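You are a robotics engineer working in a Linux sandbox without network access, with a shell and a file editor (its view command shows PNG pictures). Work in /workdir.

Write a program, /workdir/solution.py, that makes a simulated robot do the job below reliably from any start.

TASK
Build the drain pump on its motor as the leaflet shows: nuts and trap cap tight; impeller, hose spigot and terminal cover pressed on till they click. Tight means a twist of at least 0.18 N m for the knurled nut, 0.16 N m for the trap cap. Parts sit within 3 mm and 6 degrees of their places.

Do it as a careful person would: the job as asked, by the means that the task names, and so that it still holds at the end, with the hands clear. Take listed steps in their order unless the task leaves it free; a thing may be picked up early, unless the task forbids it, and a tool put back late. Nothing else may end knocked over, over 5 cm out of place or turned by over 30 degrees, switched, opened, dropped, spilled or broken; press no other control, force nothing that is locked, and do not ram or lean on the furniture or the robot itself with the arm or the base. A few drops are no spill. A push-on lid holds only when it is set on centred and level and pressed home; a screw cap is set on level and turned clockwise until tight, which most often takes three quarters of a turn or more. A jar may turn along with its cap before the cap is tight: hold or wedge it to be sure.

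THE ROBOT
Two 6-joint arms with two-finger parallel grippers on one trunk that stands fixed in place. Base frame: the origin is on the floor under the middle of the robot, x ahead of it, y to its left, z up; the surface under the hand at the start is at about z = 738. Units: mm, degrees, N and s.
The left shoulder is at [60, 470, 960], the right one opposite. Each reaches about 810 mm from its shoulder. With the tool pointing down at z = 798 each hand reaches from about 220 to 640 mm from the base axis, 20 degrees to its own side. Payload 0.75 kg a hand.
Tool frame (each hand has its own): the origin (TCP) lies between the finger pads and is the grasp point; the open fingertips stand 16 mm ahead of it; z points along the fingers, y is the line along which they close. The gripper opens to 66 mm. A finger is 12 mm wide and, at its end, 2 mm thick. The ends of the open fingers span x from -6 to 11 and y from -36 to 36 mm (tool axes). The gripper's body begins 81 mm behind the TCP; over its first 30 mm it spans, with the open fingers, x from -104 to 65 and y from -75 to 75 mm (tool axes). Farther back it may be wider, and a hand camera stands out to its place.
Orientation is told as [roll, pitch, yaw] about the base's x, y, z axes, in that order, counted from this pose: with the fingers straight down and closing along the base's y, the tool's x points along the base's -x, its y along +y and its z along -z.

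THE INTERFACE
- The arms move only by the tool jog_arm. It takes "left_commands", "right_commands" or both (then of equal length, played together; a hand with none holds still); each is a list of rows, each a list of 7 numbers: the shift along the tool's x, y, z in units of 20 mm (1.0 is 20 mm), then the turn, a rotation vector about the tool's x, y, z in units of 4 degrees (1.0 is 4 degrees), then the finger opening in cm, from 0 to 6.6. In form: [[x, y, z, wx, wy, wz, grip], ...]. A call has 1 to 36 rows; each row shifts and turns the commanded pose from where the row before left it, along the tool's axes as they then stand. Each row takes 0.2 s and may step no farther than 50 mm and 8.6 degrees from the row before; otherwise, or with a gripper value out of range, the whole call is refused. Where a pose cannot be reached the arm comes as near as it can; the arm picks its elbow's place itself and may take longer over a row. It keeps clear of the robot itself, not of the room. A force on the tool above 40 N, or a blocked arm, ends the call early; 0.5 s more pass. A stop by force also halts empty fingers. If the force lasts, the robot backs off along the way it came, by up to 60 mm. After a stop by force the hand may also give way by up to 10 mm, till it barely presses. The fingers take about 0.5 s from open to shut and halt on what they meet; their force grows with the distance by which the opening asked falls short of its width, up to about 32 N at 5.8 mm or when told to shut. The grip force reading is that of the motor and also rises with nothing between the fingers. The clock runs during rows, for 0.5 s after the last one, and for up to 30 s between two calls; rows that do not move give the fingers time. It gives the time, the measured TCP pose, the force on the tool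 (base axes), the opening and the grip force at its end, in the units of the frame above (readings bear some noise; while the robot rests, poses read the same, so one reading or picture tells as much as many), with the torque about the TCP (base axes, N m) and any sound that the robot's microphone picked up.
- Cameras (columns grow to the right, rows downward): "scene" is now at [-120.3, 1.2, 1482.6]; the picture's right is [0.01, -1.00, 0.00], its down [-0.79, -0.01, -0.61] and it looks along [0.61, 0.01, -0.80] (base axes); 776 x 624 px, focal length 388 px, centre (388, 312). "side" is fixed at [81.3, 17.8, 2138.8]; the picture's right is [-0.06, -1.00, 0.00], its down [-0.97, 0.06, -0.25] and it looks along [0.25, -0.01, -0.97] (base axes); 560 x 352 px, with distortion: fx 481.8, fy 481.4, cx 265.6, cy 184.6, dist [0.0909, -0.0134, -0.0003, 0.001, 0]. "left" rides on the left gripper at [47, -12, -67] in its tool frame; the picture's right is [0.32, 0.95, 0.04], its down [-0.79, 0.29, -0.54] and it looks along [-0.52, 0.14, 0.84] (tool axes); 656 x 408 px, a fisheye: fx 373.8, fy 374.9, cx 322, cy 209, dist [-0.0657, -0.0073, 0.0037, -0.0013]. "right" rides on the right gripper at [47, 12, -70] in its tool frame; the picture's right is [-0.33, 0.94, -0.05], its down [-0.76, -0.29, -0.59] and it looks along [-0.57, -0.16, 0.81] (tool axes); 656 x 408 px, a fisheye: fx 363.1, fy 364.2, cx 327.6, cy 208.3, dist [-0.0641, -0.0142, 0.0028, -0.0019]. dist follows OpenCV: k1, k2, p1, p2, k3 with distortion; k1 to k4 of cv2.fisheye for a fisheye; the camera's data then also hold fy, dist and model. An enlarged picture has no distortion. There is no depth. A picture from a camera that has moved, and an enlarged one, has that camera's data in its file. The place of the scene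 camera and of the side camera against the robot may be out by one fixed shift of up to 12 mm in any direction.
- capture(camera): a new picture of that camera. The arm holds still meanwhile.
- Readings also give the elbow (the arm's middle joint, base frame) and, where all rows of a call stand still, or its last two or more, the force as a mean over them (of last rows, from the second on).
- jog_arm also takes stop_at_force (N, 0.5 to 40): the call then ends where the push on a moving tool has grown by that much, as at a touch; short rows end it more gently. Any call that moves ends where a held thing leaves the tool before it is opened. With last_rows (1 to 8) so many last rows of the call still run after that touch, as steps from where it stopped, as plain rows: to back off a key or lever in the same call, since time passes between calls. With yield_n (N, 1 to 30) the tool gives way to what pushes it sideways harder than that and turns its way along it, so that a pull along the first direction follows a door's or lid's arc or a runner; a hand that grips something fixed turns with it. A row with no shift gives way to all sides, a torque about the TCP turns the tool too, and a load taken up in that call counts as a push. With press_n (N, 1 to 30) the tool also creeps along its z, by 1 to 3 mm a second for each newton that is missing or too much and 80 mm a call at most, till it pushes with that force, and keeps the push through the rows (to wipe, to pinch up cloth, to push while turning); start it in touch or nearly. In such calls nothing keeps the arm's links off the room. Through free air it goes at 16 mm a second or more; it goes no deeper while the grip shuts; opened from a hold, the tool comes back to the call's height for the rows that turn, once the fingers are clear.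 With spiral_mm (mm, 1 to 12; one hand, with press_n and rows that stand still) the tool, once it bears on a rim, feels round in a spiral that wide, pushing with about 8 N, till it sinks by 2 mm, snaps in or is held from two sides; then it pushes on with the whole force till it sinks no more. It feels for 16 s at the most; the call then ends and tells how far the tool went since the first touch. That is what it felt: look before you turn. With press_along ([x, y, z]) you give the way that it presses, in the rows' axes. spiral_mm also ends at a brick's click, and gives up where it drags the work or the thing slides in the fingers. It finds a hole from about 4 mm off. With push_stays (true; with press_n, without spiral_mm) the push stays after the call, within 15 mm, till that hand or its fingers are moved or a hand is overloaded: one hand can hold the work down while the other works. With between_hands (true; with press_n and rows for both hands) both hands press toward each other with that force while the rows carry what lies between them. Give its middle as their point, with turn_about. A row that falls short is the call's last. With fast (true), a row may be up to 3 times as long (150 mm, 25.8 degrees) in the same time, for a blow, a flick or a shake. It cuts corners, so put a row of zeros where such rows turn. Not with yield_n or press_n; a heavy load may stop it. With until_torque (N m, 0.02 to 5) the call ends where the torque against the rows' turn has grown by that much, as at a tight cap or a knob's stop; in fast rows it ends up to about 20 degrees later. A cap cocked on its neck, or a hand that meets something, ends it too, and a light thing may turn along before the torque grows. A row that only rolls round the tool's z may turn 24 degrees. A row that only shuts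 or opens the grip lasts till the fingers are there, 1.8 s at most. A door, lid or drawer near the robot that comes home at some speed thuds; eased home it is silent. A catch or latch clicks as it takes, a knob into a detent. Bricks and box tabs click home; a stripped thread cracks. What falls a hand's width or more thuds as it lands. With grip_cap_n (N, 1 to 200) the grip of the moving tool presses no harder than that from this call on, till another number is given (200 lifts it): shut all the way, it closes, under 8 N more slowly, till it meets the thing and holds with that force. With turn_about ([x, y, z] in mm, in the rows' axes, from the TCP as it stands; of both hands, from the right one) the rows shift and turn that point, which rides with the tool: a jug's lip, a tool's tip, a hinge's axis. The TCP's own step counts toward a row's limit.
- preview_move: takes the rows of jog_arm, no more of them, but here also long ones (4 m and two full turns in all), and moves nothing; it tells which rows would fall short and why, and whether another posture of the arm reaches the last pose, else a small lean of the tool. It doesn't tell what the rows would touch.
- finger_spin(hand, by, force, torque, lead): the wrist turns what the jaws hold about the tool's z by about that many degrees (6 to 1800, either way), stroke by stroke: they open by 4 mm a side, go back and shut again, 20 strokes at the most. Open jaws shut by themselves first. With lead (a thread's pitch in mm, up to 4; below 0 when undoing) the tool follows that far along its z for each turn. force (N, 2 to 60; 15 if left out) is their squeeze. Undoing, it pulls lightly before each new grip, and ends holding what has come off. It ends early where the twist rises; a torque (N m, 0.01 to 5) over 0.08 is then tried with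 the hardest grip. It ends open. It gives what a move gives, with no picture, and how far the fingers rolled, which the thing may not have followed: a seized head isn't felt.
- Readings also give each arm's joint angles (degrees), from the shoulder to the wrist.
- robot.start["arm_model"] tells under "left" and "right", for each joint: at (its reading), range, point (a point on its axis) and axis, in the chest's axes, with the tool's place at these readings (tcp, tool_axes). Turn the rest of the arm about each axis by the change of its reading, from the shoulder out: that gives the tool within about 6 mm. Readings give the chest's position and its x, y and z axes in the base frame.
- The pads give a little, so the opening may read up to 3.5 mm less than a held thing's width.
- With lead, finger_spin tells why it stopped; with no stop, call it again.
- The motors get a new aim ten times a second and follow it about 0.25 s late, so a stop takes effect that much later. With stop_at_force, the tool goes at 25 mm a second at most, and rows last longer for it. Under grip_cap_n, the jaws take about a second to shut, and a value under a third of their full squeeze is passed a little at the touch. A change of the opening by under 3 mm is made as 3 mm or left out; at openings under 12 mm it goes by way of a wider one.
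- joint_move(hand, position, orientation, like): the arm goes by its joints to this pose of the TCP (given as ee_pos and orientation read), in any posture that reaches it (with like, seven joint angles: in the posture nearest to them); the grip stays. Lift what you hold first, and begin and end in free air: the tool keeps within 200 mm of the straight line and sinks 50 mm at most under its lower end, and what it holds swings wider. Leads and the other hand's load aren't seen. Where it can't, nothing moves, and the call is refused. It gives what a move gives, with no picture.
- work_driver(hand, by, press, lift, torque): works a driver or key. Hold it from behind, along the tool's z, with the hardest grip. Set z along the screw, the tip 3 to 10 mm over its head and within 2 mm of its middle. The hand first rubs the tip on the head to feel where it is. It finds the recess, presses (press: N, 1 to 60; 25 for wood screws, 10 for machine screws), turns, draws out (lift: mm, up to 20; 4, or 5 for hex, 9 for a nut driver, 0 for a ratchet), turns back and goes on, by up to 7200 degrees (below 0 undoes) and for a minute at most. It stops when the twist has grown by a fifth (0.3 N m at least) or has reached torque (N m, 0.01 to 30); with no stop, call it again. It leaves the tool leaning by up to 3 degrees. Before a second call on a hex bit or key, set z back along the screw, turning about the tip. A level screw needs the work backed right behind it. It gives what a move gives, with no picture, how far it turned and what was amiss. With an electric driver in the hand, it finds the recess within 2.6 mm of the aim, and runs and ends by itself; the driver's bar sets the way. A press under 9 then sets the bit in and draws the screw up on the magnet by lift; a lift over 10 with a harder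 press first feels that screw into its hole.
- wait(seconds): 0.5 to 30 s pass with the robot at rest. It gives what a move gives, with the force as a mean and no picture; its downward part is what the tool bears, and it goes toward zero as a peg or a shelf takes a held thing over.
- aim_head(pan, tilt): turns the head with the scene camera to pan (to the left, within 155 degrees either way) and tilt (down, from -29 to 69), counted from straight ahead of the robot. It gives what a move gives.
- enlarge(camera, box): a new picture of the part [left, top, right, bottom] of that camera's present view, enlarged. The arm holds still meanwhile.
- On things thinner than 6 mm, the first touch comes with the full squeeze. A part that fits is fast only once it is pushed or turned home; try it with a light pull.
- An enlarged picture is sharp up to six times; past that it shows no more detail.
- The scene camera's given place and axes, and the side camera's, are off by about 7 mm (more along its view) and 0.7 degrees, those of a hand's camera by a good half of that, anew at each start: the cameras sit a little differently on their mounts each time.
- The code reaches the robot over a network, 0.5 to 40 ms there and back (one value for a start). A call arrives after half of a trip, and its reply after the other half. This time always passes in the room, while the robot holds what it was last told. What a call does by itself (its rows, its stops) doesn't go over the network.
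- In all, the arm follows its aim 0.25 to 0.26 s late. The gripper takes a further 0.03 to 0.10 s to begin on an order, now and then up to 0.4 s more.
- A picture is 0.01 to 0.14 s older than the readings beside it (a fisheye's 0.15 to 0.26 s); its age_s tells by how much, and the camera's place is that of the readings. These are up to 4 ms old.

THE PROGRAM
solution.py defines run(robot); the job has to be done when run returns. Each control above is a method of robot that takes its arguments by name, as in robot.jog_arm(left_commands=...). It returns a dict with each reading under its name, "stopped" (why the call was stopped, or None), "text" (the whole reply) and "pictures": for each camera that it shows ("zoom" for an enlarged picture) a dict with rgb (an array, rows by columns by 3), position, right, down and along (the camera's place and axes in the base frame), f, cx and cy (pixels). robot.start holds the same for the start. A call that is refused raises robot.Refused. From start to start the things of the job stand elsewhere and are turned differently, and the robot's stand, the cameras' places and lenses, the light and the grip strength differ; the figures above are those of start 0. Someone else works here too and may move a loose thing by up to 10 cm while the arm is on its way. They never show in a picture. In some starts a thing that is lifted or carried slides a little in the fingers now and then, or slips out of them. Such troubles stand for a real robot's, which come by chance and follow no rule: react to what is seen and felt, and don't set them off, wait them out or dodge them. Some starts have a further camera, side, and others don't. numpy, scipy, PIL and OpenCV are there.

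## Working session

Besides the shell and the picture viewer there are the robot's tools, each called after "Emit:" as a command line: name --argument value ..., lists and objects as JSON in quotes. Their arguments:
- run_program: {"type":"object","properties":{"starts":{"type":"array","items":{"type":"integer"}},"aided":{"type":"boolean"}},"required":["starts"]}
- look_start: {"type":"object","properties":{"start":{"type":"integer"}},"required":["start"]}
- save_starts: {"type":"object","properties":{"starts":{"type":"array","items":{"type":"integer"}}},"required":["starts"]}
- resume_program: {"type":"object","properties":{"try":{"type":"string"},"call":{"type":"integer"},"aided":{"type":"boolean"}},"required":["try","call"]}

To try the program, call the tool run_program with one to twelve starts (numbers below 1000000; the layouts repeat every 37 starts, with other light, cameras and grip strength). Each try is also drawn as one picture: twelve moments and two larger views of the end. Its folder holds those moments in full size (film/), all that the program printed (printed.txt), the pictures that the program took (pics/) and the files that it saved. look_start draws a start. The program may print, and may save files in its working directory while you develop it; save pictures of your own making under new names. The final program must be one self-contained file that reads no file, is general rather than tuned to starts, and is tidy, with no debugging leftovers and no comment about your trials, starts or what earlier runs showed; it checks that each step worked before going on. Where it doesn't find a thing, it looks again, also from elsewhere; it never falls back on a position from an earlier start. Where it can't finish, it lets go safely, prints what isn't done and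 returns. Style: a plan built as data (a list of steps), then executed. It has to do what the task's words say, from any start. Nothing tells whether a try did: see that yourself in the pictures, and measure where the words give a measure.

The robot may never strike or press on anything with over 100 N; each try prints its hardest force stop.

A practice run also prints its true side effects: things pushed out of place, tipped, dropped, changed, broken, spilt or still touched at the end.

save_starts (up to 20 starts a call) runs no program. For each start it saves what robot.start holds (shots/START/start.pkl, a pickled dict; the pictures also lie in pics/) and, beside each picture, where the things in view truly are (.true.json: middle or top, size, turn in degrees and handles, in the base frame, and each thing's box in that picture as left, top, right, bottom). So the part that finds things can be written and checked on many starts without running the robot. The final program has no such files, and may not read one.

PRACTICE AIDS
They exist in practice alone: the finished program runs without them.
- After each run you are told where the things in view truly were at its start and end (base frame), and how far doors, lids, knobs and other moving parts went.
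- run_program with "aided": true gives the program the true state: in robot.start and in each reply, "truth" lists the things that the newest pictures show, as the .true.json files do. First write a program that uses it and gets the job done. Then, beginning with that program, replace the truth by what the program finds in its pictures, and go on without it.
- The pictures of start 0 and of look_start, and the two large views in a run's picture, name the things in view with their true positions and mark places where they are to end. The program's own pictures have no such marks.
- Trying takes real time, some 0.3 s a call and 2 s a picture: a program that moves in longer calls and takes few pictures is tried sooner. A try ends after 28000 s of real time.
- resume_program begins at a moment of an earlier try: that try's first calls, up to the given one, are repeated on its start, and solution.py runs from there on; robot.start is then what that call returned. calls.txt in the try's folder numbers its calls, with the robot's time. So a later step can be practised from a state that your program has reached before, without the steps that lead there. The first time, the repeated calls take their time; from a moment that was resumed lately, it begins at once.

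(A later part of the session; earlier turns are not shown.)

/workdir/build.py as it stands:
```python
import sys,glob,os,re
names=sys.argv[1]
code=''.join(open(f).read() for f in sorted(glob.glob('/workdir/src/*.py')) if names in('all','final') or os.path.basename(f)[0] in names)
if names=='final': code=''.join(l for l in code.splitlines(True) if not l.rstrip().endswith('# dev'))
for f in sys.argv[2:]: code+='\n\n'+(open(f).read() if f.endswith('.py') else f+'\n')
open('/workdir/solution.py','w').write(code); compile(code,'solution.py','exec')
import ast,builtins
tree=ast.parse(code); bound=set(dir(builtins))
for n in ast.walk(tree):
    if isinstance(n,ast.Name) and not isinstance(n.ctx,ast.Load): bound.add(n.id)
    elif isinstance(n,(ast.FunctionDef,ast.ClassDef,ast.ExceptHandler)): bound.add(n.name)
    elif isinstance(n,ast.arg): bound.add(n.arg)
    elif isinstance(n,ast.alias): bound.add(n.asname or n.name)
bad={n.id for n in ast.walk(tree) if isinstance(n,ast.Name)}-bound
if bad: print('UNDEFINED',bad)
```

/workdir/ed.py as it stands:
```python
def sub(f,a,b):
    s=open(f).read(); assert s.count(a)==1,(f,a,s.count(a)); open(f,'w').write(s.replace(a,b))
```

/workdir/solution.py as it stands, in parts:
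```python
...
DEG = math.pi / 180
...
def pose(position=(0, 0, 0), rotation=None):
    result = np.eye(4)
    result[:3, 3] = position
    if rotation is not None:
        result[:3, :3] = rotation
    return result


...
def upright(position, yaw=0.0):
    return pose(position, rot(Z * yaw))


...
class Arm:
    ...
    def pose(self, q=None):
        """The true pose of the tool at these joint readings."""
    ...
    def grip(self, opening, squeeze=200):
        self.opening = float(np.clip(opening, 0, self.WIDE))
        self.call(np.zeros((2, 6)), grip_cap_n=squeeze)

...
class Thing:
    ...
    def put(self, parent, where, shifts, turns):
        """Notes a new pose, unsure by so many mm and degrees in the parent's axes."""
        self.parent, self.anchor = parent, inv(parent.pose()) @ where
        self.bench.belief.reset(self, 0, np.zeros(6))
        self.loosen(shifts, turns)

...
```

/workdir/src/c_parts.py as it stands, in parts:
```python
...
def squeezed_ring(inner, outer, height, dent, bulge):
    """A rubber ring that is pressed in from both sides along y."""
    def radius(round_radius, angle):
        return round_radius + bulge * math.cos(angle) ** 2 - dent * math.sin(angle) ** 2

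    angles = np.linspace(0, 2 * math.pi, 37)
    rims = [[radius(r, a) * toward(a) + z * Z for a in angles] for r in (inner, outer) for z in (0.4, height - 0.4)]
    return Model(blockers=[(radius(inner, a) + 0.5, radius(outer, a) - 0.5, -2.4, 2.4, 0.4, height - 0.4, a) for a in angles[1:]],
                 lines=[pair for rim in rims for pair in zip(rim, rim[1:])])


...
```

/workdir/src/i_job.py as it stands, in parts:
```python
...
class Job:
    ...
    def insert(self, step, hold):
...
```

```bash
cd /workdir && sed -n 1,270p src/i_job.py
```

```text
# ---------------------------------------------------------------- the job

# Heights are those of the part's foot in the motor's frame. The part is lined up at `hover`, meets its
# mate at `entry`, is lowered by hand to `lowered` and is then brought to its seat by the finish.
# leans: the angles to the part's axis at which the hand may hold it.
Step = namedtuple("Step", "part mate site hover entry lowered seat leans finish torque pitch", defaults=(None, 0, 0))
PLAN = [
    Step("magnet rotor", "motor", AXIS, 70, 54, 19, 17, (0, 15, 28), None),
    Step("shaft seal", "magnet rotor", AXIS, 92, 72, 56, 50.3, (0, 15, 28), None),
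    Step("impeller", "magnet rotor", AXIS, 97, 81, 72.5, 71, (0,), "click"),
    Step("gasket ring", "motor", AXIS, 100, 62, 56, 54, (0, 15), None),
    Step("housing", "motor", AXIS, 97, 79, 54.3, 54.3, (0, 15, 28, 40, 50), None),
    *[Step("knurled nut", "motor", stud, 133, 115, 108.3, 102.3, (0,), "screw", 0.18, 1.0) for stud in STUDS],
    Step("check valve", "housing", OUTLET, 124, 108, 93.5, 92.3, (0, 15, 28), None),
    Step("hose spigot", "housing", OUTLET, 128, 108, 94, 92.3, (0,), "click"),
    Step("coin strainer", "housing", AXIS, 146, 130, 103.3, 102.3, (0, 15, 28), None),
    Step("trap cap", "housing", AXIS, 150, 130, 124.3, 118.3, (0,), "screw", 0.16, 4.0),
    Step("terminal cover", "motor", TERMINALS, 76, 52, 47, 45.7, (0, 12, 20, -12, -20), "click"),
]
STROKE, TRIES = 160, 4


class Job:
    def __init__(self, robot):
        self.robot, self.belief = robot, Belief()
        self.bench = Bench(self.belief)
        self.arms = [Arm(robot, self.belief, side) for side in ("left", "right")]
        self.head, self.planner, self.motor = Head(robot, self.belief), Planner(self.bench, self.arms), self.bench.motor
        self.parked, self.ruled_out = set(), []

    # ---- moving about

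    def load(self, arm):
        return next((thing for thing in self.bench.things if thing.parent is arm), None)

    def park(self, arm):
        if arm not in self.parked:
            arm.follow(self.planner.way(arm, arm.parking, self.load(arm)))
            self.parked.add(arm)

    def travel(self, arm, target):
        for other in self.arms:
            if other is not arm:
                self.park(other)
        self.parked.discard(arm)
        arm.trim *= 0.4
        arm.follow(self.planner.way(arm, target, self.load(arm)))

    def look_at(self, arm, thing, margin=14):
        model = thing.kind.model
        size = math.hypot(model.radius, model.height / 2) + margin
        return arm.look(thing.middle(), np.clip(math.atan(size / norm(thing.middle() - arm.camera()[:3, 3])) / DEG, 17, 33))

    def calibrate(self, arm):
        """Learns the arm's errors from pictures of its fingers and of the motor."""
        for yaw, back, height, lean in ((0, 110, 210, 10), (-65, 90, 200, 10), (-140, 40, 210, 20), (0, 160, 190, 28), (65, 90, 230, 15), (140, 40, 210, 20)):
            place = self.motor.pose()[:3, 3]
            out = heading(place - arm.shoulder)
            axes = rot(-toward(out + 90 * DEG) * lean * DEG) @ rot(Z * (out + yaw * DEG)) @ FINGERS_DOWN
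            self.travel(arm, arm.raised(pose(place - back * toward(out), axes), place[2] + height))
            if back == 110:
                self.see_fingers(arm)
            self.bench.see(arm, self.look_at(arm, self.motor), self.motor)

    def see_fingers(self, arm):
        view, fingers = arm.look(apply(arm.pose(), PINCH), 33), finger_edges(arm.width)
        view.free[:] = 1
        fit = view.find(fingers, inv(arm.mount()), spread_about(arm.mount(), 4, 0.3))
        log("fingers", fit.support, untwist(arm.mount() @ fit.pose))  # dev
        if fit.support > 0.6:
            self.belief.update(lambda: inv(arm.mount()), arm.keys[2:], fit, 150)

    # ---- looking for things

    def survey(self):
        for arm in self.arms:
            self.park(arm)
        chart = take_stock(self.bench, self.head, self.head.look(), self.ruled_out)
        self.bench.clutter, self.bench.ground = chart.clutter(), chart.ground()

    def look_down(self, place, height=210):
        """Takes stock with the nearer hand's camera from above this place."""
        arm = min(self.arms, key=lambda arm: norm((place - arm.shoulder)[:2]))
        place = np.r_[place[:2], self.bench.top]
        self.travel(arm, arm.raised(pose(place, rot(Z * heading(place - arm.shoulder)) @ FINGERS_DOWN), place[2] + height))
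        arm.grip(arm.WIDE)
        before = {thing: thing.pose()[:3, 3] for thing in self.bench.things}
        take_stock(self.bench, arm, arm.look(place, 33))
        self.ruled_out += [(thing.kind, foot) for thing, foot in before.items() if thing not in self.bench.things]

    def search(self, kinds):
        """Looks over the table with the hand cameras for as long as a thing of these kinds is missing."""
        for place in [(300, 150), (300, -150), (540, -150), (540, 150), (500, 430), (290, 430), (290, -430), (500, -430)]:
            if any(map(self.bench.missing, kinds)):
                self.look_down(np.array([*place, 0]))

    # ---- taking and setting down

    def take(self, thing, hold, offset=np.eye(4)):
        """Looks at a thing from just above and closes the fingers on it."""
        arm, kind, grasp = hold.arm, thing.kind, offset @ self.planner.grasp(hold)
        width = self.planner.width(kind, hold)
        log("take", kind.name, arm.side, hold.lean, hold.yaw, hold.grip[:])  # dev
        above = Z * max(28.0, thing.cloud()[:, 2].max() + 14 - apply(thing.pose() @ grasp, 16 * Z)[2])
        self.travel(arm, arm.raised(shifted(thing.pose() @ grasp, above + 8 * Z), 0))
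        arm.grip(width + 30)
        view = self.look_at(arm, thing)
        for play in (1.5, 4):
            thing.loosen((play, play, 0), (0, 0, 1.5 * play))
            if self.bench.see(arm, view, thing):
                break
        else:
            raise Trouble(f"the {kind.name} is not where it was")
        target = thing.pose() @ grasp
        near = apply(inv(target), self.bench.obstacles(thing))
        arm.opening = next((min(width + gap, arm.WIDE) for gap in (18, 12) if hand_room(near, width + gap) > 4), min(width + 8, arm.WIDE))
        arm.settle(shifted(target, above - 8 * Z), 1.0)
        arm.move(target, 6.0)
        log("  at", untwist(inv(target) @ arm.pose())[:3])  # dev
        arm.grip(width - hold.grip.dent if hold.grip.dent else 0, kind.squeeze)
        log("  width", arm.width, width, arm.reply[arm.side + "_finger_force"])  # dev
        if abs(arm.width + hold.grip.dent + 1 - width) > 5:
            raise Trouble(f"the fingers did not close on the {kind.name}")

    def pick(self, thing, hold):
        arm = hold.arm
        self.take(thing, hold)
        if thing.loose:
            thing.origin = arm.pose(), thing.pose()
        held = inv(arm.pose()) @ thing.pose()
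        held[1, 3] -= apply(held @ self.planner.grasp(hold), PINCH)[1]
        thing.put(arm, arm.pose() @ held, (1.2, 0.5, 1.2), (1.5, 3, 1.5))
        if hold.grip.cant or thing.kind.model is COVER and hold.yaw % 90:
            thing.loosen(2, 6)
        arm.holding = arm.width
        arm.lift(25)

    def check_load(self, arm, view=None):
        """Measures how the part sits in the fingers."""
        thing = self.load(arm)
        view = view or self.look_at(arm, thing, 8)
        for play in (1, 4):
            thing.loosen(play * np.array([0.8, 0.2, 0.8]), play * np.array([0.5, 2, 0.5]))
            if self.bench.see(arm, view, thing):
                log("  held", (inv(arm.pose()) @ thing.pose())[:3, 3], (inv(arm.pose()) @ thing.pose())[:3, 2] / DEG)  # dev
                return
        raise Trouble(f"the {thing.kind.name} is not in the hand as it was")

    def tool_for(self, arm, goal, near):
        """The tool pose, close to `near`, that brings the held part to the goal."""
        thing = self.load(arm)
        held = inv(arm.pose()) @ thing.pose()
        r = (inv(goal) @ near @ held)[:3, :3]
        spin = math.atan2(r[1, 0] - r[0, 1], r[0, 0] + r[1, 1])
        if thing.kind.period:
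            spin -= wrap(spin, thing.kind.period * DEG)
        return goal @ upright((0, 0, 0), spin) @ inv(held)

    def hop(self, thing, remaining, keep_out=None):
        """Moves a part to a better place on the table."""
        pick, goal, place = self.planner.first_hop(thing, remaining, keep_out)
        log("hop", thing.kind.name, thing.middle(), goal[:3, 3], goal[:3, 2], place[1:])  # dev
        arm, near = pick.arm, goal @ self.planner.grasp(place)
        goal = goal @ upright((0, 0, 0), (place.yaw - pick.yaw) * DEG)
        self.pick(thing, pick)
        self.travel(arm, shifted(near, 22 * Z))
        self.check_load(arm)
        target = self.tool_for(arm, goal, near)
        arm.settle(shifted(target, 7 * Z), 1.5)
        arm.move(shifted(target, -1.5 * Z), 2.5)
        where = thing.pose()
        where = turned(where, turn_between(where[:3, 2], goal[:3, 2]), thing.middle())
        arm.relax()
        arm.grip(arm.width + 16)
        self.bench.rest(thing, shifted(where, Z * (goal[2, 3] - where[2, 3])), 2.5, 4)
        arm.lift(thing.cloud()[:, 2].max() - arm.pose()[2, 3] + 30)

    # ---- arranging the bench

    def draw(self, pull):
        """Pulls the motor by its post straight toward the shoulder, the only way in which the arm is stiff."""
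        arm, goal = pull.hold.arm, pull.stage
        self.take(self.motor, pull.hold, pull.post)
        foot, start = (self.motor.pose() @ pull.post)[:3, 3], apply(arm.pose(), PINCH)
        way = unit((arm.shoulder - foot) * (1, 1, 0))
        try:
            arm.move(shifted(arm.pose(), way * norm((goal @ pull.post)[:3, 3] - foot)), 5.0, 7 * way)
        except Trouble as trouble:
            print(f"The pull ended early: {trouble}.")
        log("  pulled", apply(arm.pose(), PINCH) - start, (goal @ pull.post)[:3, 3] - foot, arm.reply[arm.side + "_wrist_force"], arm.width, heading(goal[:, 0]) / DEG, heading(self.motor.pose()[:, 0]) / DEG)  # dev
        arm.relax()
        arm.grip(arm.width + 16)
        self.bench.rest(self.motor, shifted(goal, (foot + apply(arm.pose(), PINCH) - start - (goal @ pull.post)[:3, 3]) * (1, 1, 0)), 7, 6)
        arm.lift(75)
        self.survey()
        log("  motor", self.motor.pose()[:3, 3], heading(self.motor.pose()[:, 0]) / DEG)  # dev

    def bring_near(self, steps):
        """Draws the motor within reach for these steps, after moving aside the parts that lie in its way."""
        sites = [step.site for step in steps]
        for _ in range(12):
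            if self.planner.shortfall(self.motor.pose(), sites) <= 0:
                return
            pull = self.planner.pull(sites)
            if pull.in_the_way:
                self.set_aside(min(pull.in_the_way, key=lambda thing: norm(thing.middle() - pull.hold.arm.shoulder)), pull.goal, pull.swept)
            else:
                self.draw(pull)
        raise Trouble("the motor does not come within reach")

    def set_aside(self, thing, motor_pose, swept=()):
        """Moves a part well clear of where the pump is built, if possible within the nearer hand's upright reach."""
        shoulder = min((arm.shoulder for arm in self.arms), key=lambda shoulder: norm(shoulder - motor_pose[:3, 3]))
        ring = [motor_pose[:3, 3] + radius * toward(angle) for radius in (90, 135) for angle in np.arange(0, 6.3, 0.15)]
        self.hop(thing, lambda where: 12 * (norm((where[:3, 3] - shoulder)[:2]) > UPRIGHT_REACH), np.array([*ring, *swept]))

    def make_room(self, steps):
        """Moves the parts that the growing pump would shield from the hands."""
        pump, shielded = [], []
        for step in steps:
            kind = KINDS[step.part]
            for thing in self.bench.things:
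                if thing.kind is kind and thing.loose and pump and norm(thing.middle() - self.motor.middle()) < 230:
                    holds = self.planner.holds(kind, thing.pose(), kind.waist, CARRY_LEANS, np.vstack([self.bench.obstacles(thing), *pump]))
                    if min(holds.values(), default=math.inf) > 7:
                        shielded.append(thing)
            if step.seat + kind.model.height > MOTOR.height:
                pump.append(apply(self.seat(step), kind.model.cloud * self.bench.scale))
        for thing in dict.fromkeys(shielded):
            self.set_aside(thing, self.motor.pose())

    # ---- fetching a part for its seat

    def seat_holds(self, step):
        kind = KINDS[step.part]
        seat = self.seat(step)
        obstacles = self.bench.obstacles(*[thing for thing in self.bench.things if thing.parent is self.bench and thing is not self.motor])
        obstacles = obstacles[(np.hypot(*(obstacles - seat[:3, 3])[:, :2].T) > 34) & (obstacles[:, 2] > seat[2, 3] + kind.pinch.height)]
        return self.planner.holds(kind, seat, kind.pinch, step.leans, obstacles)

    def fitted(self, name):
        return next((thing for thing in self.bench.things if thing.kind.name == name and thing.step), None)

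    def seat(self, step, height=None):
        """The pose of the part's foot on its way in, in line with its mate."""
        scale, site, mate = self.bench.scale, np.array([*step.site, 0.0]), self.fitted(step.mate)
        if mate:
            site = apply(inv(self.motor.pose()) @ mate.pose(), scale * (site + Z * (step.entry - mate.step.seat))) / scale
        return self.motor.pose() @ pose(scale * np.r_[site[:2], step.seat if height is None else height])

    def fetch(self, step):
        """Takes a part for this step in a hold that suits its seat. Gives that hold."""
        kind, goals = KINDS[step.part], self.seat_holds(step)
        if not goals:
            raise Trouble(f"the seat of the {kind.name} is out of reach")

        def ways(thing, where):
            picks = self.planner.holds(kind, where, kind.pinch, {hold.lean for hold in goals}, self.bench.obstacles(thing))
            return self.planner.matches(picks, goals, kind.period)

        for _ in range(6):
            loose = [thing for thing in self.bench.things if thing.kind is kind and thing.parent is self.bench]
            if not loose:
                raise Trouble(f"no {kind.name} in sight")
            direct = [(*way, thing) for thing in loose for way in ways(thing, thing.pose())]
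            if direct:
                _, pick, place, thing = min(direct, key=lambda way: way[0])
                self.pick(thing, pick)
```

```bash
cd /workdir && sed -n 270,510p src/i_job.py; cat devtail.py; cat lg.sh
```

```text
                self.pick(thing, pick)
                return place
            thing = min(loose, key=lambda thing: min(norm(thing.middle() - hold.arm.shoulder) for hold in goals))
            self.hop(thing, lambda where: min([math.inf] + [way[0] for way in ways(thing, where)]))
        raise Trouble(f"the {kind.name} could not be brought within reach")

    # ---- fitting

    def see_pump(self, arm, view):
        housing = self.fitted("housing")
        if housing:
            housing.loosen((0.4, 0.4, 0.1), (0.1, 0.1, 0.4))
        for play in (0.7, 5):
            self.motor.loosen((play, play, 0), (0, 0, 0.6 * play))
            if any([self.bench.see(arm, view, thing) for thing in (housing, self.motor) if thing]):
                return
        raise Trouble("the motor is not where it was")

    def gap(self, step, thing):
        """Where a part's foot is against its seat."""
        return apply(inv(self.seat(step)), thing.pose()[:3, 3])

    def line_up(self, step, hold, height, within):
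        """Looks at the held part and at the pump, and brings the part in line at this height."""
        arm = hold.arm
        view = arm.look(self.seat(step, step.entry)[:3, 3], 33)
        self.check_load(arm, view)
        self.see_pump(arm, view)
        target = self.tool_for(arm, self.seat(step, height), self.seat(step) @ self.planner.grasp(hold))
        if arm.pose()[2, 3] > target[2, 3] + 10:
            arm.move(target, 5.0)
        arm.settle(target, within, (inv(arm.pose()) @ self.load(arm).pose())[:3, 3])

    def lower(self, step, arm):
        """Lowers the held part with a light push; False if it catches on its mate."""
        thing = self.load(arm)
        arm.move(self.tool_for(arm, self.seat(step, step.lowered), arm.pose()), 2.0)
        for push in (3, 6, 0):
            short = self.gap(step, thing)[2] / self.bench.scale + step.seat - step.lowered
            log("  lowered", self.gap(step, thing), short)  # dev
            if short < 1.5 or not push:
                return short < 0.5 * min(step.entry - step.lowered, 10)
            arm.press(push)

    def insert(self, step, hold):
        arm = hold.arm
        self.travel(arm, arm.raised(self.seat(step, step.hover + 6) @ self.planner.grasp(hold), 0))
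        self.line_up(step, hold, step.hover, 1.2)
        arm.sounds = ""
        for _ in range(6):
            self.line_up(step, hold, step.entry + 4, 0.6)
            if self.lower(step, arm):
                return
            arm.relax()
            arm.move(self.tool_for(arm, self.seat(step, step.entry + 8), arm.pose()), 3.0)
        raise Trouble(f"the {step.part} does not go in")

    def click(self, step, arm, thing):
        """Presses harder and harder until the part is heard to snap."""
        for push in range(4, 33, 3):
            if "snap" in arm.sounds:
                return
            arm.press(push)
            log("  push", push, self.gap(step, thing), arm.reply[arm.side + "_wrist_force"])  # dev
        raise Trouble(f"the {step.part} does not click")

    def screw(self, step, arm, thing):
        """Runs the part down stroke by stroke, then turns it in small steps until the wrist feels it tight."""
        thing.put(self.motor, self.seat(step) @ pose(Z * self.gap(step, thing)[2]), (0.6, 0.6, 1.5), (1.5, 1.5, 0.1))
        idle = []
        for stroke in range(12):
            if stroke or arm.aim[5] > 100 * DEG or tilt(arm.pose()) < 174:
                self.regrip(step, arm, thing)
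            arm.press(2)
            free = min(360 * (self.gap(step, thing)[2] - 1.3) / step.pitch, STROKE - arm.aim[5] / DEG)
            if free > 20 and thing.kind.model is NUT:
                arm.roll(free)
                idle.append(arm.torque())
            firm = []
            while arm.aim[5] < (STROKE - 4) * DEG and len(firm) < 14:
                arm.roll(min(3.5 if firm else 14, STROKE - arm.aim[5] / DEG))
                twist_now = arm.torque() - np.median(idle + [0.04, 0.04])
                firm = firm + [twist_now] if twist_now > 0.055 else []
                idle += [] if firm else [arm.torque()]
                if firm: log("  twist", arm.q[5] / DEG, twist_now, apply(inv(self.seat(step)) @ arm.pose(), PINCH))  # dev
                if len(firm) > 1 and np.mean(firm[-2:]) > step.torque + 0.075:
                    return
        raise Trouble(f"the {step.part} does not get tight")

    def regrip(self, step, arm, thing):
        """Opens the fingers, winds the wrist back and takes the part again, in line with its thread."""
        arm.relax()
        arm.grip(arm.width + 8)
        thing.loosen((0.2, 0.2, 1.5 * step.pitch), (0.5, 0.5, 0))
        for within in (2.5, 1.4):
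            view = self.look_at(arm, thing, 45)
            self.see_pump(arm, view)
            if not self.bench.see(arm, view, thing):
                raise Trouble(f"the {step.part} is not on its thread")
            tool = turned(arm.pose(), turn_between(arm.pose()[:3, 2], -Z), apply(arm.pose(), PINCH))
            miss = apply(self.seat(step), Z * (self.gap(step, thing)[2] + thing.kind.pinch.height)) - apply(tool, PINCH)
            log("  regrip", self.gap(step, thing), thing.pose()[:2, 2] / DEG, miss)  # dev
            if norm(miss * (1, 1, 0.55)) > within:
                arm.move(shifted(tool, miss + 3 * Z))
                arm.settle(shifted(tool, miss), 1.0)
            if within > 2:
                arm.roll(-STROKE - arm.aim[5] / DEG)
        arm.grip(0)
        if abs(arm.width + 1 - thing.kind.pinch.width * self.bench.scale) > 3:
            raise Trouble(f"the fingers did not close on the {step.part}")

    def let_go(self, step, arm, thing):
        pinch = thing.kind.pinch
        arm.relax()
        arm.grip(arm.width + 13)
        play = 2.5 if pinch.dent else 1.0
        thing.put(self.motor, self.seat(step) @ upright((0, 0, 0), heading((inv(self.seat(step)) @ thing.pose())[:3, 0])), (play, play, 3), 2)
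        arm.lift(self.bench.scale * (thing.kind.model.height - pinch.height) + 32 + 25 * (thing.kind.model is GASKET), 5.0)

    def inspect(self, step, arm, thing):
        """Looks at the part from two sides; True if it sits on its seat."""
        seen = []
        for back, yaw in ((0, None), (55, 50 * np.sign(-arm.q[5]))):
            if back:
                out = heading(thing.middle() - arm.shoulder) + yaw * DEG
                self.travel(arm, arm.raised(pose(thing.middle() - back * toward(out), rot(Z * out) @ FINGERS_DOWN), self.crest() + 32))
            arm.grip(arm.WIDE)
            view = self.look_at(arm, thing, 45)
            self.see_pump(arm, view)
            seen.append(self.bench.see(arm, view, thing))
            log("  seated", seen[-1], self.gap(step, thing), tilt(thing.pose()))  # dev
        gap = self.gap(step, thing)
        return any(seen) and norm(gap[:2]) < (1.5 if thing.kind.model is GASKET else 2.7) and abs(gap[2]) < 2.5 and tilt(thing.pose()) < 5.5

    def crest(self):
        return max(thing.cloud()[:, 2].max() for thing in self.bench.things if self.motor in (thing, thing.parent))

    def fit(self, step):
        """Carries out one step, taking up a part that an earlier attempt left on its seat."""
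        if not self.seat_holds(step):
            self.bring_near(PLAN[PLAN.index(step):])
        thing = next((thing for thing in self.bench.things if thing.parent is self.motor and not thing.step), None)
        if thing:
            holds = self.seat_holds(step)
            hold = min(holds, key=holds.get)
            (self.take if step.finish == "screw" else self.pick)(thing, hold._replace(yaw=hold.yaw - heading((inv(self.seat(step)) @ thing.pose())[:3, 0]) / DEG))
        else:
            self.search([KINDS[step.part]])
            hold = self.fetch(step)
            thing = self.load(hold.arm)
        if thing.parent is hold.arm:
            self.insert(step, hold)
        if step.finish:
            getattr(self, step.finish)(step, hold.arm, thing)
        self.let_go(step, hold.arm, thing)
        good = self.inspect(step, hold.arm, thing)
        truth_report(self, step)  # dev
        if not good:
            raise Trouble(f"the {step.part} is not on its seat")
        thing.step = step

    # ---- getting going, and going on after trouble

    def prepare(self):
        for arm in self.arms:
            arm.home()
            self.parked.add(arm)
        self.survey()
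        for arm in self.arms:
            self.calibrate(arm)
        self.search(KINDS.values())

    def arrange(self):
        self.bring_near(PLAN)
        self.make_room(PLAN)

    def stand_down(self):
        """Puts back what is still held, and parks both hands. Gives the places where they were."""
        places = []
        for arm in [arm for arm in self.arms if arm not in self.parked]:
            places.append(arm.pose()[:3, 3])
            arm.relax()
            thing = self.load(arm)
            if thing and arm.width > arm.holding - 3.5:
                tool, where = thing.origin
                arm.lift(50, 5.0)
                self.travel(arm, shifted(tool, 20 * Z))
                arm.move(tool, 2.5)
                arm.relax()
                self.bench.rest(thing, where, 3, 4)
            elif thing:
                self.bench.things.remove(thing)
            if thing:
                self.bench.fallen.append(thing.kind)
            if arm.opening < arm.width + 3:
                arm.grip(arm.width + 12)
            arm.lift(50, 6.0)
            self.park(arm)
            arm.home()
        return places

    def attempt(self, action, *arguments):
        """Does something; after trouble it parks, looks where everything is, and tries again."""
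        for tries_left in range(TRIES, 0, -1):
            try:
                if tries_left < TRIES:
                    places = self.stand_down()
                    self.survey()
                    for place in places:
                        self.look_down(place, 170)
                return action(*arguments)
            except (Trouble, self.robot.Refused) as trouble:
                print(f"Trouble: {trouble}.")
                log("TROUBLE", trouble); truth_moves(self)  # dev
        raise Trouble("too many attempts have failed")

    def work(self, plan):
        """Executes the plan. Gives the steps that are not done."""
        left = list(plan)
        try:
            self.attempt(self.prepare)
            checkpoint(self, "p")  # dev
            self.attempt(self.arrange)
            while left:
                checkpoint(self, len(plan) - len(left))  # dev
                self.attempt(self.fit, left[0])
                left.pop(0)
        except Trouble as trouble:
            print(f"Giving up: {trouble}.")
        self.stand_down()
        return left


def run(robot):
    left = Job(robot).work(PLAN)
    print("Not fitted: " + ", ".join(step.part for step in left) if left else "The pump is built.")
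import pickle,time,io,os,sys,types,traceback
np.set_printoptions(precision=2,suppress=True,linewidth=200)
DEV=types.SimpleNamespace(n=0,t=0,pic=0,file=None,truth=None,job=None)
def log(*a):
    if DEV.file is None: DEV.file=open('log.txt','w')
    print('%d %.0f'%(DEV.n,DEV.t),*[round(float(x),2) if isinstance(x,(float,np.floating)) else x for x in a],file=DEV.file,flush=True)
def show(view,thing,fit,others,seen,before):
    if not hasattr(view,'im'):
        DEV.pic+=1; view.no=DEV.pic; view.im=(255*(view.rgb[:,:,::-1]/255.)**.65).astype(np.uint8).copy()
        cv2.drawContours(view.im,cv2.findContours(1-view.free,cv2.RETR_LIST,cv2.CHAIN_APPROX_SIMPLE)[0],-1,(160,80,0),1)
    for p in view.samples(thing.model,fit.pose,others,9)[0]: cv2.circle(view.im,(int(p[0]*16),int(p[1]*16)),14,(0,255,0) if seen else (0,0,255),-1,cv2.LINE_AA,4)
    os.makedirs('v',exist_ok=True); cv2.imwrite('v/%03d.jpg'%view.no,view.im)
    log('  see',view.no,thing.kind.name,'ok' if seen else 'NO',fit.support,fit.count,(untwist(inv(before)@fit.pose)*[1,1,1,57.3,57.3,57.3]).round(1),'range',100*(norm(apply(fit.pose,Z*thing.kind.model.height/2))/norm(apply(before,Z*thing.kind.model.height/2))-1),type(thing.parent).__name__,round(norm(before[:3,3])))
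class Spy:
    def __init__(s,r): s.r=r; s.start=r.start; s.Refused=r.Refused
    def __getattr__(s,k):
        def f(**kw):
            o=getattr(s.r,k)(**kw); DEV.n+=1; DEV.t=o.get('t',DEV.t); DEV.truth=o.get('truth') or DEV.truth
            odd={k:v for k,v in o.items() if v and not k.startswith(('left','right','chest','head')) and k not in('t','text','pictures','truth')}
            if odd: log('   !',k,odd)
            if k=='finger_spin': log('   !',o['text'][:400].split('\nt:')[0])
            return o
        return f
SHARED={**{('kind',k):v for k,v in KINDS.items()},**{('model',k):v.model for k,v in KINDS.items()}}
def checkpoint(job,name):
    class P(pickle.Pickler):
        def persistent_id(s,o):
            if isinstance(o,Spy): return 'robot'
            if isinstance(o,type) and globals().get(o.__name__) is o: return ('class',o.__name__)
            if isinstance(o,(Kind,Model)): return next(k for k,v in SHARED.items() if v is o)
    os.makedirs('cp',exist_ok=True)
    with open('cp/%s.pkl'%name,'wb') as f: P(f).dump((DEV.n,DEV.pic,job))
    log('CHECKPOINT',name,'call',DEV.n)
def restore(robot,path):
    class U(pickle.Unpickler):
        def persistent_load(s,k): return robot if k=='robot' else globals()[k[1]] if k[0]=='class' else SHARED[k]
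    DEV.n,DEV.pic,job=U(open(path,'rb')).load()
    return job
NAMES={'pump motor':'motor','pump housing':'housing'}
def get_truth(job):
    T=job.robot.capture(camera='scene').get('truth') or []
    for t in T: t['name']=NAMES.get(t['name'],t['name'])
    return T
def truth_report(job,step):
    T=DEV.truth or []
    m=[t for t in T if t['name'].endswith('motor')]
    if not m: return
    m=m[0]; s=m['size'][1]/185; M=upright([*m['centre'][:2],m['foot_top_z'][0]],m['yaw']*DEG)@pose([0,12.5*s,0])
    for t in T:
        c=apply(inv(M),t['centre'])/s-(*step.site,step.seat+KINDS[step.part].model.height/2)-np.array([5.8,12.8,0])*(step.part=='housing')
        if NAMES.get(t['name'],t['name'])==step.part and norm(c[:2])<50: log('  TRUTH',step.part,c.round(1),'tilt',t.get('tilt'),'yaw',t.get('yaw'),'motor',m['centre'][:2],m['yaw'])
def truth_moves(job):
    if not DEV.truth: return
    for t in get_truth(job):
        e=[th.middle()-t['centre'] for th in job.bench.things if th.kind.name==t['name'] and th.parent]
        if t['name'] in KINDS and min(map(norm,e),default=99)>(22 if t['name'] in('motor','housing') else 10): log('  MOVED',t['name'],t['centre'],'tilt',t.get('tilt'),'by',min(map(norm,e),default=None))
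def spied(f):
    return lambda robot: f(Spy(robot))
def resumed(path,first,last=13):
    def g(robot):
        job=restore(Spy(robot),path)
        if first=='p': job.attempt(job.arrange)
        for i in range(0 if first=='p' else first,last):
            checkpoint(job,i); job.attempt(job.fit,PLAN[i])
        checkpoint(job,last); job.stand_down()
    return g
def guarded(f):
    def g(robot):
        try: f(robot)
        except Exception as e: log(traceback.format_exc(limit=-4)); print('EXC',repr(e)[:150])
    return g
#!/bin/bash
# lg.sh run [from-call] [exclude regex]
awk -v n=${2:-0} '($1+0>=n || $1 !~ /^[0-9]+$/)' runs/$1*/log.txt | grep -v -E "${3:-see .* ok|held|CHECKPOINT o}" | cut -c1-200 | tr -s ' '
```

```bash
cd /workdir && cat > tmp/e1.py <<'E'
import sys; sys.path.insert(0,'/workdir')
from ed import sub
sub('src/c_parts.py',"np.linspace(0, 2 * math.pi, 37)","np.linspace(0, 2 * math.pi, 25)")
sub('src/c_parts.py',"radius(outer, a) - 0.5, -2.4, 2.4, 0.4,","radius(outer, a) - 0.7, -outer / 8, outer / 8, 0.4,")
sub('src/i_job.py',"""        thing.put(arm, arm.pose() @ held, (1.2, 0.5, 1.2), (1.5, 3, 1.5))
""","""        if hold.grip.dent:
            held = held @ upright((0, 0, 0), hold.yaw * DEG)
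        thing.put(arm, arm.pose() @ held, (1.2, 0.5, 1.2), (1.5, 3, 1.5))
""")
E
python tmp/e1.py; cat ed.py; cat >> build.py <<'E'
exec(compile(code,'solution.py','exec'),{'__name__':'solution'}); print('import ok',len(code.splitlines()),'lines')
E
python build.py all devtail.py "run=guarded(spied(run))"
```

```text
def sub(f,a,b):
    s=open(f).read(); assert s.count(a)==1,(f,a,s.count(a)); open(f,'w').write(s.replace(a,b))
import ok 1831 lines
```

Emit:
run_program --starts '[0,2,3,10,16,19,4]' --aided true

```text
start 0: the program ran to its end; ended at 566 s after 378 calls; force stops 0; side effects: none; picture: runs/046_start0/film.png
truly, at the start (base frame, mm): pump motor middle [507.0, -54.0, 796.0], turned 87.0 degrees; magnet rotor middle [453.0, 54.0, 770.0], turned 55.0 degrees; shaft seal middle [367.0, -342.0, 746.0]; gasket ring middle [343.0, 322.0, 742.0]; pump housing middle [629.0, 175.0, 776.0], turned -157.0 degrees; check valve middle [437.0, -190.0, 751.0], turned 127.0 degrees; coin strainer middle [389.0, -230.0, 758.0], turned 20.0 degrees; impeller middle [314.0, -90.0, 749.0], turned 75.0 degrees; knurled nut middle [501.0, -404.0, 746.0], turned -140.0 degrees; knurled nut middle [351.0, -13.0, 746.0], turned 32.0 degrees; knurled nut middle [315.0, -311.0, 746.0], turned -152.0 degrees; hose spigot middle [585.0, 367.0, 755.0], turned -65.0 degrees; trap cap middle [565.0, -214.0, 753.0], turned -40.0 degrees; terminal cover middle [437.0, 140.0, 748.0], turned -31.0 degrees; rotor block middle [353.0, 61.0, 748.0], turned -73.0 degrees
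truly, at the end (base frame, mm): pump motor middle [402.0, -143.0, 796.0], turned 78.0 degrees; magnet rotor middle [389.0, -141.0, 787.0], turned -61.0 degrees; shaft seal middle [391.0, -140.0, 796.0]; gasket ring middle [315.0, -3.0, 742.0]; pump housing middle [629.0, 175.0, 776.0], turned -157.0 degrees; check valve middle [473.0, -491.0, 751.0], turned 172.0 degrees; coin strainer middle [497.0, -312.0, 758.0], turned 50.0 degrees; impeller middle [389.0, -141.0, 820.0], turned 34.0 degrees; knurled nut middle [501.0, -404.0, 746.0], turned -140.0 degrees; knurled nut middle [439.0, -371.0, 746.0], turned -58.0 degrees; knurled nut middle [315.0, -311.0, 746.0], turned -152.0 degrees; hose spigot middle [585.0, 367.0, 755.0], turned -65.0 degrees; trap cap middle [425.0, -311.0, 753.0], turned -130.0 degrees; terminal cover middle [437.0, 140.0, 748.0], turned -31.0 degrees
Trouble: the left arm was stopped in row 1 (left hand): the held thing left the tool; the commanded pose is now the measured one.
Trouble: the gasket ring is not on its seat.
Trouble: the right arm was stopped in row 3 (right hand): the held thing left the tool; the commanded pose is now the measured one.
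Trouble: the fingers did not close on the gasket ring.
Giving up: too many attempts have failed.
Not fitted: gasket ring, housing, knurled nut, knurled nut, knurled nut, check valve, hose spigot, coin strainer, trap cap, terminal cover

start 2: the program ran to its end; ended at 407 s after 270 calls; force stops 0; side effects: none; picture: runs/046_start2/film.png
truly, at the start (base frame, mm): pump motor middle [366.0, -43.0, 806.0], turned 87.0 degrees; magnet rotor middle [317.0, 391.0, 778.0], turned 15.0 degrees; shaft seal middle [345.0, -280.0, 752.0]; gasket ring middle [475.0, 308.0, 747.0]; pump housing middle [489.0, 125.0, 785.0], turned 82.0 degrees; check valve middle [366.0, 96.0, 758.0], turned -90.0 degrees; coin strainer middle [572.0, -119.0, 765.0], turned -45.0 degrees; impeller middle [342.0, -441.0, 755.0], turned 41.0 degrees; knurled nut middle [451.0, 443.0, 752.0], turned 34.0 degrees; knurled nut middle [403.0, 191.0, 752.0], turned 102.0 degrees; knurled nut middle [231.0, -289.0, 752.0], turned -34.0 degrees; hose spigot middle [244.0, -339.0, 761.0], turned -176.0 degrees; trap cap middle [558.0, -414.0, 759.0], turned 13.0 degrees; terminal cover middle [417.0, -258.0, 754.0], turned 31.0 degrees; rotor block middle [331.0, 216.0, 754.0], turned -129.0 degrees
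truly, at the end (base frame, mm): pump motor middle [341.0, -75.0, 806.0], turned 98.0 degrees; magnet rotor middle [328.0, -77.0, 795.0], turned 10.0 degrees; shaft seal middle [328.0, -78.0, 806.0]; gasket ring middle [420.0, 406.0, 747.0]; pump housing middle [489.0, 125.0, 785.0], turned 82.0 degrees; check valve middle [366.0, 96.0, 758.0], turned -90.0 degrees; coin strainer middle [572.0, -119.0, 765.0], turned -45.0 degrees; impeller middle [328.0, -77.0, 831.0], turned 144.0 degrees; knurled nut middle [451.0, 443.0, 752.0], turned 34.0 degrees; knurled nut middle [403.0, 191.0, 752.0], turned 102.0 degrees; knurled nut middle [231.0, -289.0, 752.0], turned -34.0 degrees; hose spigot middle [244.0, -339.0, 761.0], turned -176.0 degrees; trap cap middle [558.0, -414.0, 759.0], turned 13.0 degrees; terminal cover middle [451.0, -184.0, 754.0], turned 29.0 degrees; rotor block middle [331.0, 216.0, 754.0], turned -129.0 degrees
Trouble: the way is out of reach.
Trouble: the fingers did not close on the gasket ring.
Trouble: the left arm was stopped in row 3 (left hand): the held thing left the tool; the commanded pose is now the measured one.
Trouble: the fingers did not close on the gasket ring.
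Giving up: too many attempts have failed.
Not fitted: gasket ring, housing, knurled nut, knurled nut, knurled nut, check valve, hose spigot, coin strainer, trap cap, terminal cover

start 3: the program ran to its end; ended at 427 s after 281 calls; force stops 0; side effects: none; picture: runs/046_start3/film.png
truly, at the start (base frame, mm): pump motor middle [430.0, -120.0, 794.0], turned -15.0 degrees; magnet rotor middle [274.0, 63.0, 767.0], turned -72.0 degrees; shaft seal middle [341.0, -390.0, 741.0]; gasket ring middle [542.0, 294.0, 737.0]; pump housing middle [477.0, 124.0, 774.0], turned -124.0 degrees; check valve middle [267.0, -251.0, 747.0], turned 22.0 degrees; coin strainer middle [545.0, -430.0, 755.0], turned 48.0 degrees; impeller middle [625.0, -284.0, 745.0], turned 90.0 degrees; knurled nut middle [290.0, 251.0, 742.0], turned -4.0 degrees; knurled nut middle [402.0, 394.0, 742.0], turned 14.0 degrees; knurled nut middle [261.0, -416.0, 742.0], turned -173.0 degrees; hose spigot middle [395.0, -429.0, 751.0], turned 76.0 degrees; trap cap middle [489.0, -327.0, 749.0], turned -98.0 degrees; terminal cover middle [333.0, -325.0, 744.0], turned -19.0 degrees; rotor block middle [353.0, 186.0, 744.0], turned -115.0 degrees; leaflet middle [728.0, 9.0, 874.0], turned -95.0 degrees
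truly, at the end (base frame, mm): pump motor middle [389.0, -150.0, 794.0], turned -4.0 degrees; magnet rotor middle [391.0, -136.0, 784.0], turned -59.0 degrees; shaft seal middle [389.0, -137.0, 794.0]; gasket ring middle [548.0, 284.0, 737.0]; pump housing middle [477.0, 124.0, 774.0], turned -124.0 degrees; check valve middle [267.0, -251.0, 747.0], turned 22.0 degrees; coin strainer middle [545.0, -430.0, 755.0], turned 48.0 degrees; impeller middle [391.0, -136.0, 819.0], turned -139.0 degrees; knurled nut middle [290.0, 251.0, 742.0], turned -4.0 degrees; knurled nut middle [402.0, 394.0, 742.0], turned 14.0 degrees; knurled nut middle [261.0, -416.0, 742.0], turned -173.0 degrees; hose spigot middle [395.0, -429.0, 751.0], turned 76.0 degrees; trap cap middle [489.0, -327.0, 749.0], turned -98.0 degrees; terminal cover middle [333.0, -325.0, 744.0], turned -19.0 degrees
Trouble: the gasket ring is not in the hand as it was.
Trouble: the gasket ring is not in the hand as it was.
Trouble: the gasket ring is not where it was.
Trouble: the gasket ring is not where it was.
Giving up: too many attempts have failed.
Not fitted: gasket ring, housing, knurled nut, knurled nut, knurled nut, check valve, hose spigot, coin strainer, trap cap, terminal cover

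start 10: the program ran to its end; ended at 218 s after 155 calls; force stops 0; side effects: none; picture: runs/046_start10/film.png
truly, at the start (base frame, mm): pump motor middle [493.0, 59.0, 800.0], turned 85.0 degrees; magnet rotor middle [389.0, 615.0, 774.0], turned -77.0 degrees; shaft seal middle [286.0, 569.0, 749.0]; gasket ring middle [567.0, 473.0, 744.0]; pump housing middle [537.0, 327.0, 780.0], turned 94.0 degrees; check valve middle [339.0, 462.0, 754.0], turned -115.0 degrees; coin strainer middle [348.0, -236.0, 761.0], turned -136.0 degrees; impeller middle [584.0, 200.0, 752.0], turned 10.0 degrees; knurled nut middle [443.0, 210.0, 749.0], turned -63.0 degrees; knurled nut middle [326.0, 92.0, 749.0], turned -79.0 degrees; knurled nut middle [330.0, 14.0, 749.0], turned 24.0 degrees; hose spigot middle [519.0, -92.0, 758.0], turned 142.0 degrees; trap cap middle [378.0, -114.0, 756.0], turned -101.0 degrees; terminal cover middle [416.0, -188.0, 751.0], turned -10.0 degrees; rotor block middle [370.0, 314.0, 751.0], turned -44.0 degrees
truly, at the end (base frame, mm): pump motor middle [493.0, 59.0, 800.0], turned 85.0 degrees; magnet rotor middle [389.0, 615.0, 774.0], turned -77.0 degrees; shaft seal middle [286.0, 569.0, 749.0]; gasket ring middle [567.0, 473.0, 744.0]; pump housing middle [537.0, 327.0, 780.0], turned 94.0 degrees; check valve middle [339.0, 462.0, 754.0], turned -115.0 degrees; coin strainer middle [348.0, -236.0, 761.0], turned -136.0 degrees; impeller middle [584.0, 200.0, 752.0], turned 10.0 degrees; knurled nut middle [433.0, 430.0, 749.0], turned -47.0 degrees; knurled nut middle [326.0, 92.0, 749.0], turned -79.0 degrees; knurled nut middle [330.0, 14.0, 749.0], turned 24.0 degrees; hose spigot middle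 [519.0, -92.0, 758.0], turned 142.0 degrees; trap cap middle [378.0, -114.0, 756.0], turned -101.0 degrees; terminal cover middle [416.0, -188.0, 751.0], turned -10.0 degrees; rotor block middle [370.0, 314.0, 751.0], turned -44.0 degrees
Trouble: no way to move the knurled nut.
Trouble: no way to move the knurled nut.
Trouble: no way to move the knurled nut.
Trouble: no way to move the knurled nut.
Giving up: too many attempts have failed.
Not fitted: magnet rotor, shaft seal, impeller, gasket ring, housing, knurled nut, knurled nut, knurled nut, check valve, hose spigot, coin strainer, trap cap, terminal cover

start 16: the program ran to its end; ended at 1583 s after 1156 calls; force stops 4, the hardest at 41 N; side effects: none; picture: runs/046_start16/film.png
truly, at the start (base frame, mm): pump motor middle [550.0, 45.0, 794.0], turned 129.0 degrees; magnet rotor middle [362.0, 377.0, 770.0], turned 168.0 degrees; shaft seal middle [639.0, -260.0, 748.0]; gasket ring middle [519.0, 178.0, 744.0]; pump housing middle [678.0, 262.0, 776.0], turned 143.0 degrees; check valve middle [418.0, -292.0, 753.0], turned 126.0 degrees; coin strainer middle [369.0, -146.0, 759.0], turned -68.0 degrees; impeller middle [445.0, 373.0, 751.0], turned 52.0 degrees; knurled nut middle [376.0, -40.0, 748.0], turned 163.0 degrees; knurled nut middle [345.0, 278.0, 748.0], turned 140.0 degrees; knurled nut middle [562.0, -224.0, 748.0], turned -55.0 degrees; hose spigot middle [670.0, -121.0, 756.0], turned 156.0 degrees; trap cap middle [482.0, -187.0, 754.0], turned -116.0 degrees; terminal cover middle [576.0, -140.0, 750.0], turned 177.0 degrees; rotor block middle [433.0, 235.0, 750.0], turned -68.0 degrees
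truly, at the end (base frame, mm): pump motor middle [337.0, -157.0, 794.0], turned 138.0 degrees; magnet rotor middle [329.0, -166.0, 785.0], turned 105.0 degrees; shaft seal middle [330.0, -165.0, 794.0]; gasket ring middle [330.0, -166.0, 794.0]; pump housing middle [318.0, -172.0, 826.0], turned 138.0 degrees; check valve middle [275.0, -153.0, 838.0], turned 145.0 degrees; coin strainer middle [499.0, -334.0, 759.0], turned -113.0 degrees; impeller middle [329.0, -166.0, 816.0], turned -96.0 degrees; knurled nut middle [317.0, -112.0, 843.0], turned 139.0 degrees; knurled nut middle [384.0, -173.0, 843.0], turned -48.0 degrees; knurled nut middle [292.0, -207.0, 843.0], turned 148.0 degrees; hose spigot middle [533.0, -409.0, 765.0], turned -62.0 degrees; trap cap middle [415.0, -393.0, 754.0], turned -71.0 degrees; terminal cover middle [576.0, -140.0, 750.0], turned 177.0 degrees; rotor block middle [433.0, 235.0, 750.0], turned -68.0 degrees
Trouble: the shaft seal is not on its seat.
Trouble: the right arm was stopped in row 2 (right hand): the held thing left the tool; the commanded pose is now the measured one.
Trouble: the fingers did not close on the housing.
Trouble: the right arm was stopped in row 2 (right hand): the force on the tool passed its limit at 40 N (the readings are from after the stop); the commanded pose is now the measured one.
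Trouble: the right arm was stopped in row 2 (right hand): the force on the tool passed its limit at 40 N (the readings are from after the stop); the commanded pose is now the measured one.
Trouble: the right arm was stopped in row 2 (right hand): the force on the tool passed its limit at 41 N (the readings are from after the stop); the commanded pose is now the measured one.
Trouble: the right arm was stopped in row 2 (right hand): the force on the tool passed its limit at 41 N (the readings are from after the stop); the commanded pose is now the measured one.
Giving up: too many attempts have failed.
Not fitted: hose spigot, coin strainer, trap cap, terminal cover

start 19: the program ran to its end; ended at 727 s after 475 calls; force stops 0; side effects: none; picture: runs/046_start19/film.png
truly, at the start (base frame, mm): pump motor middle [560.0, 68.0, 784.0], turned 44.0 degrees; magnet rotor middle [351.0, -122.0, 761.0], turned 150.0 degrees; shaft seal middle [416.0, -233.0, 738.0]; gasket ring middle [400.0, 375.0, 734.0]; pump housing middle [652.0, 287.0, 766.0], turned 53.0 degrees; check valve middle [321.0, -388.0, 743.0], turned -172.0 degrees; coin strainer middle [633.0, -419.0, 749.0], turned -57.0 degrees; impeller middle [449.0, 498.0, 741.0], turned 126.0 degrees; knurled nut middle [412.0, -22.0, 738.0], turned -128.0 degrees; knurled nut middle [356.0, -290.0, 738.0], turned -99.0 degrees; knurled nut middle [513.0, -211.0, 738.0], turned -50.0 degrees; hose spigot middle [535.0, -148.0, 746.0], turned 67.0 degrees; trap cap middle [511.0, 443.0, 744.0], turned -89.0 degrees; terminal cover middle [460.0, -203.0, 740.0], turned 161.0 degrees; rotor block middle [428.0, 196.0, 759.0], turned -120.0 degrees
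truly, at the end (base frame, mm): pump motor middle [382.0, -118.0, 784.0], turned 39.0 degrees; magnet rotor middle [374.0, -109.0, 775.0], turned 172.0 degrees; shaft seal middle [375.0, -108.0, 784.0]; gasket ring middle [456.0, -305.0, 734.0]; pump housing middle [652.0, 287.0, 766.0], turned 53.0 degrees; check valve middle [321.0, -388.0, 743.0], turned -172.0 degrees; coin strainer middle [633.0, -419.0, 749.0], turned -57.0 degrees; impeller middle [374.0, -109.0, 806.0], turned 174.0 degrees; knurled nut middle [409.0, -420.0, 738.0], turned 165.0 degrees; knurled nut middle [356.0, -290.0, 738.0], turned -99.0 degrees; knurled nut middle [513.0, -211.0, 738.0], turned -50.0 degrees; hose spigot middle [397.0, -494.0, 746.0], turned -45.0 degrees; trap cap middle [511.0, 443.0, 744.0], turned -89.0 degrees; terminal cover middle [503.0, -396.0, 740.0], turned 180.0 degrees
Trouble: the fingers did not close on the gasket ring.
Trouble: the gasket ring is not in the hand as it was.
Trouble: the right arm was stopped in row 1 (right hand): the held thing left the tool; the commanded pose is now the measured one.
Trouble: the fingers did not close on the gasket ring.
Giving up: too many attempts have failed.
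Not fitted: gasket ring, housing, knurled nut, knurled nut, knurled nut, check valve, hose spigot, coin strainer, trap cap, terminal cover

start 4: the program ran to its end; ended at 530 s after 338 calls; force stops 0; side effects: none; picture: runs/046_start4/film.png
truly, at the start (base frame, mm): pump motor middle [415.0, 23.0, 790.0], turned -109.0 degrees; magnet rotor middle [285.0, 290.0, 765.0], turned 141.0 degrees; shaft seal middle [418.0, 421.0, 740.0]; gasket ring middle [306.0, 370.0, 737.0]; pump housing middle [507.0, 201.0, 770.0], turned 134.0 degrees; check valve middle [403.0, -171.0, 746.0], turned 7.0 degrees; coin strainer middle [439.0, -333.0, 753.0], turned 174.0 degrees; impeller middle [246.0, -410.0, 744.0], turned 88.0 degrees; knurled nut middle [558.0, -93.0, 741.0], turned 8.0 degrees; knurled nut middle [403.0, -130.0, 741.0], turned -134.0 degrees; knurled nut middle [261.0, -64.0, 741.0], turned 26.0 degrees; hose spigot middle [312.0, -171.0, 749.0], turned 126.0 degrees; trap cap middle [340.0, -365.0, 747.0], turned -89.0 degrees; terminal cover middle [625.0, 315.0, 743.0], turned 73.0 degrees; rotor block middle [359.0, 214.0, 743.0], turned -128.0 degrees; rubber mount middle [674.0, -539.0, 746.0], turned -47.0 degrees
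truly, at the end (base frame, mm): pump motor middle [341.0, -95.0, 790.0], turned -115.0 degrees; magnet rotor middle [352.0, -101.0, 780.0], turned 168.0 degrees; shaft seal middle [350.0, -101.0, 790.0]; gasket ring middle [306.0, 370.0, 737.0]; pump housing middle [507.0, 201.0, 770.0], turned 134.0 degrees; check valve middle [522.0, -388.0, 746.0], turned -66.0 degrees; coin strainer middle [497.0, -416.0, 753.0], turned 170.0 degrees; impeller middle [246.0, -410.0, 744.0], turned 88.0 degrees; knurled nut middle [558.0, -93.0, 741.0], turned 8.0 degrees; knurled nut middle [474.0, -256.0, 741.0], turned -44.0 degrees; knurled nut middle [521.0, -483.0, 741.0], turned 71.0 degrees; hose spigot middle [428.0, -435.0, 759.0], turned -15.0 degrees; trap cap middle [340.0, -365.0, 747.0], turned -89.0 degrees; terminal cover middle [625.0, 315.0, 743.0], turned 73.0 degrees; rotor block middle [359.0, 214.0, 743.0], turned -128.0 degrees
Trouble: the fingers did not close on the impeller.
Trouble: the fingers did not close on the impeller.
Trouble: the fingers did not close on the impeller.
Trouble: the fingers did not close on the impeller.
Giving up: too many attempts have failed.
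Not fitted: impeller, gasket ring, housing, knurled nut, knurled nut, knurled nut, check valve, hose spigot, coin strainer, trap cap, terminal cover
```

```bash
cd /workdir && for s in 0 2 3 19; do echo "== $s"; n=$(grep "CHECKPOINT 3" runs/046_start$s/log.txt | cut -d' ' -f1); ./lg.sh 046_start$s/ $n "see .* (motor|magnet|shaft|housing|knurled|check|coin|trap|hose|terminal|rotor|impeller).* ok|CHECKPOINT o|settle" | cut -c1-150 | head -50; done
```

```text
== 0
== 2
== 3
== 19awk: fatal: cannot open file `runs/046_start0/*/log.txt' for reading: No such file or directory
awk: fatal: cannot open file `runs/046_start2/*/log.txt' for reading: No such file or directory
awk: fatal: cannot open file `runs/046_start3/*/log.txt' for reading: No such file or directory
awk: fatal: cannot open file `runs/046_start19/*/log.txt' for reading: No such file or directory
```

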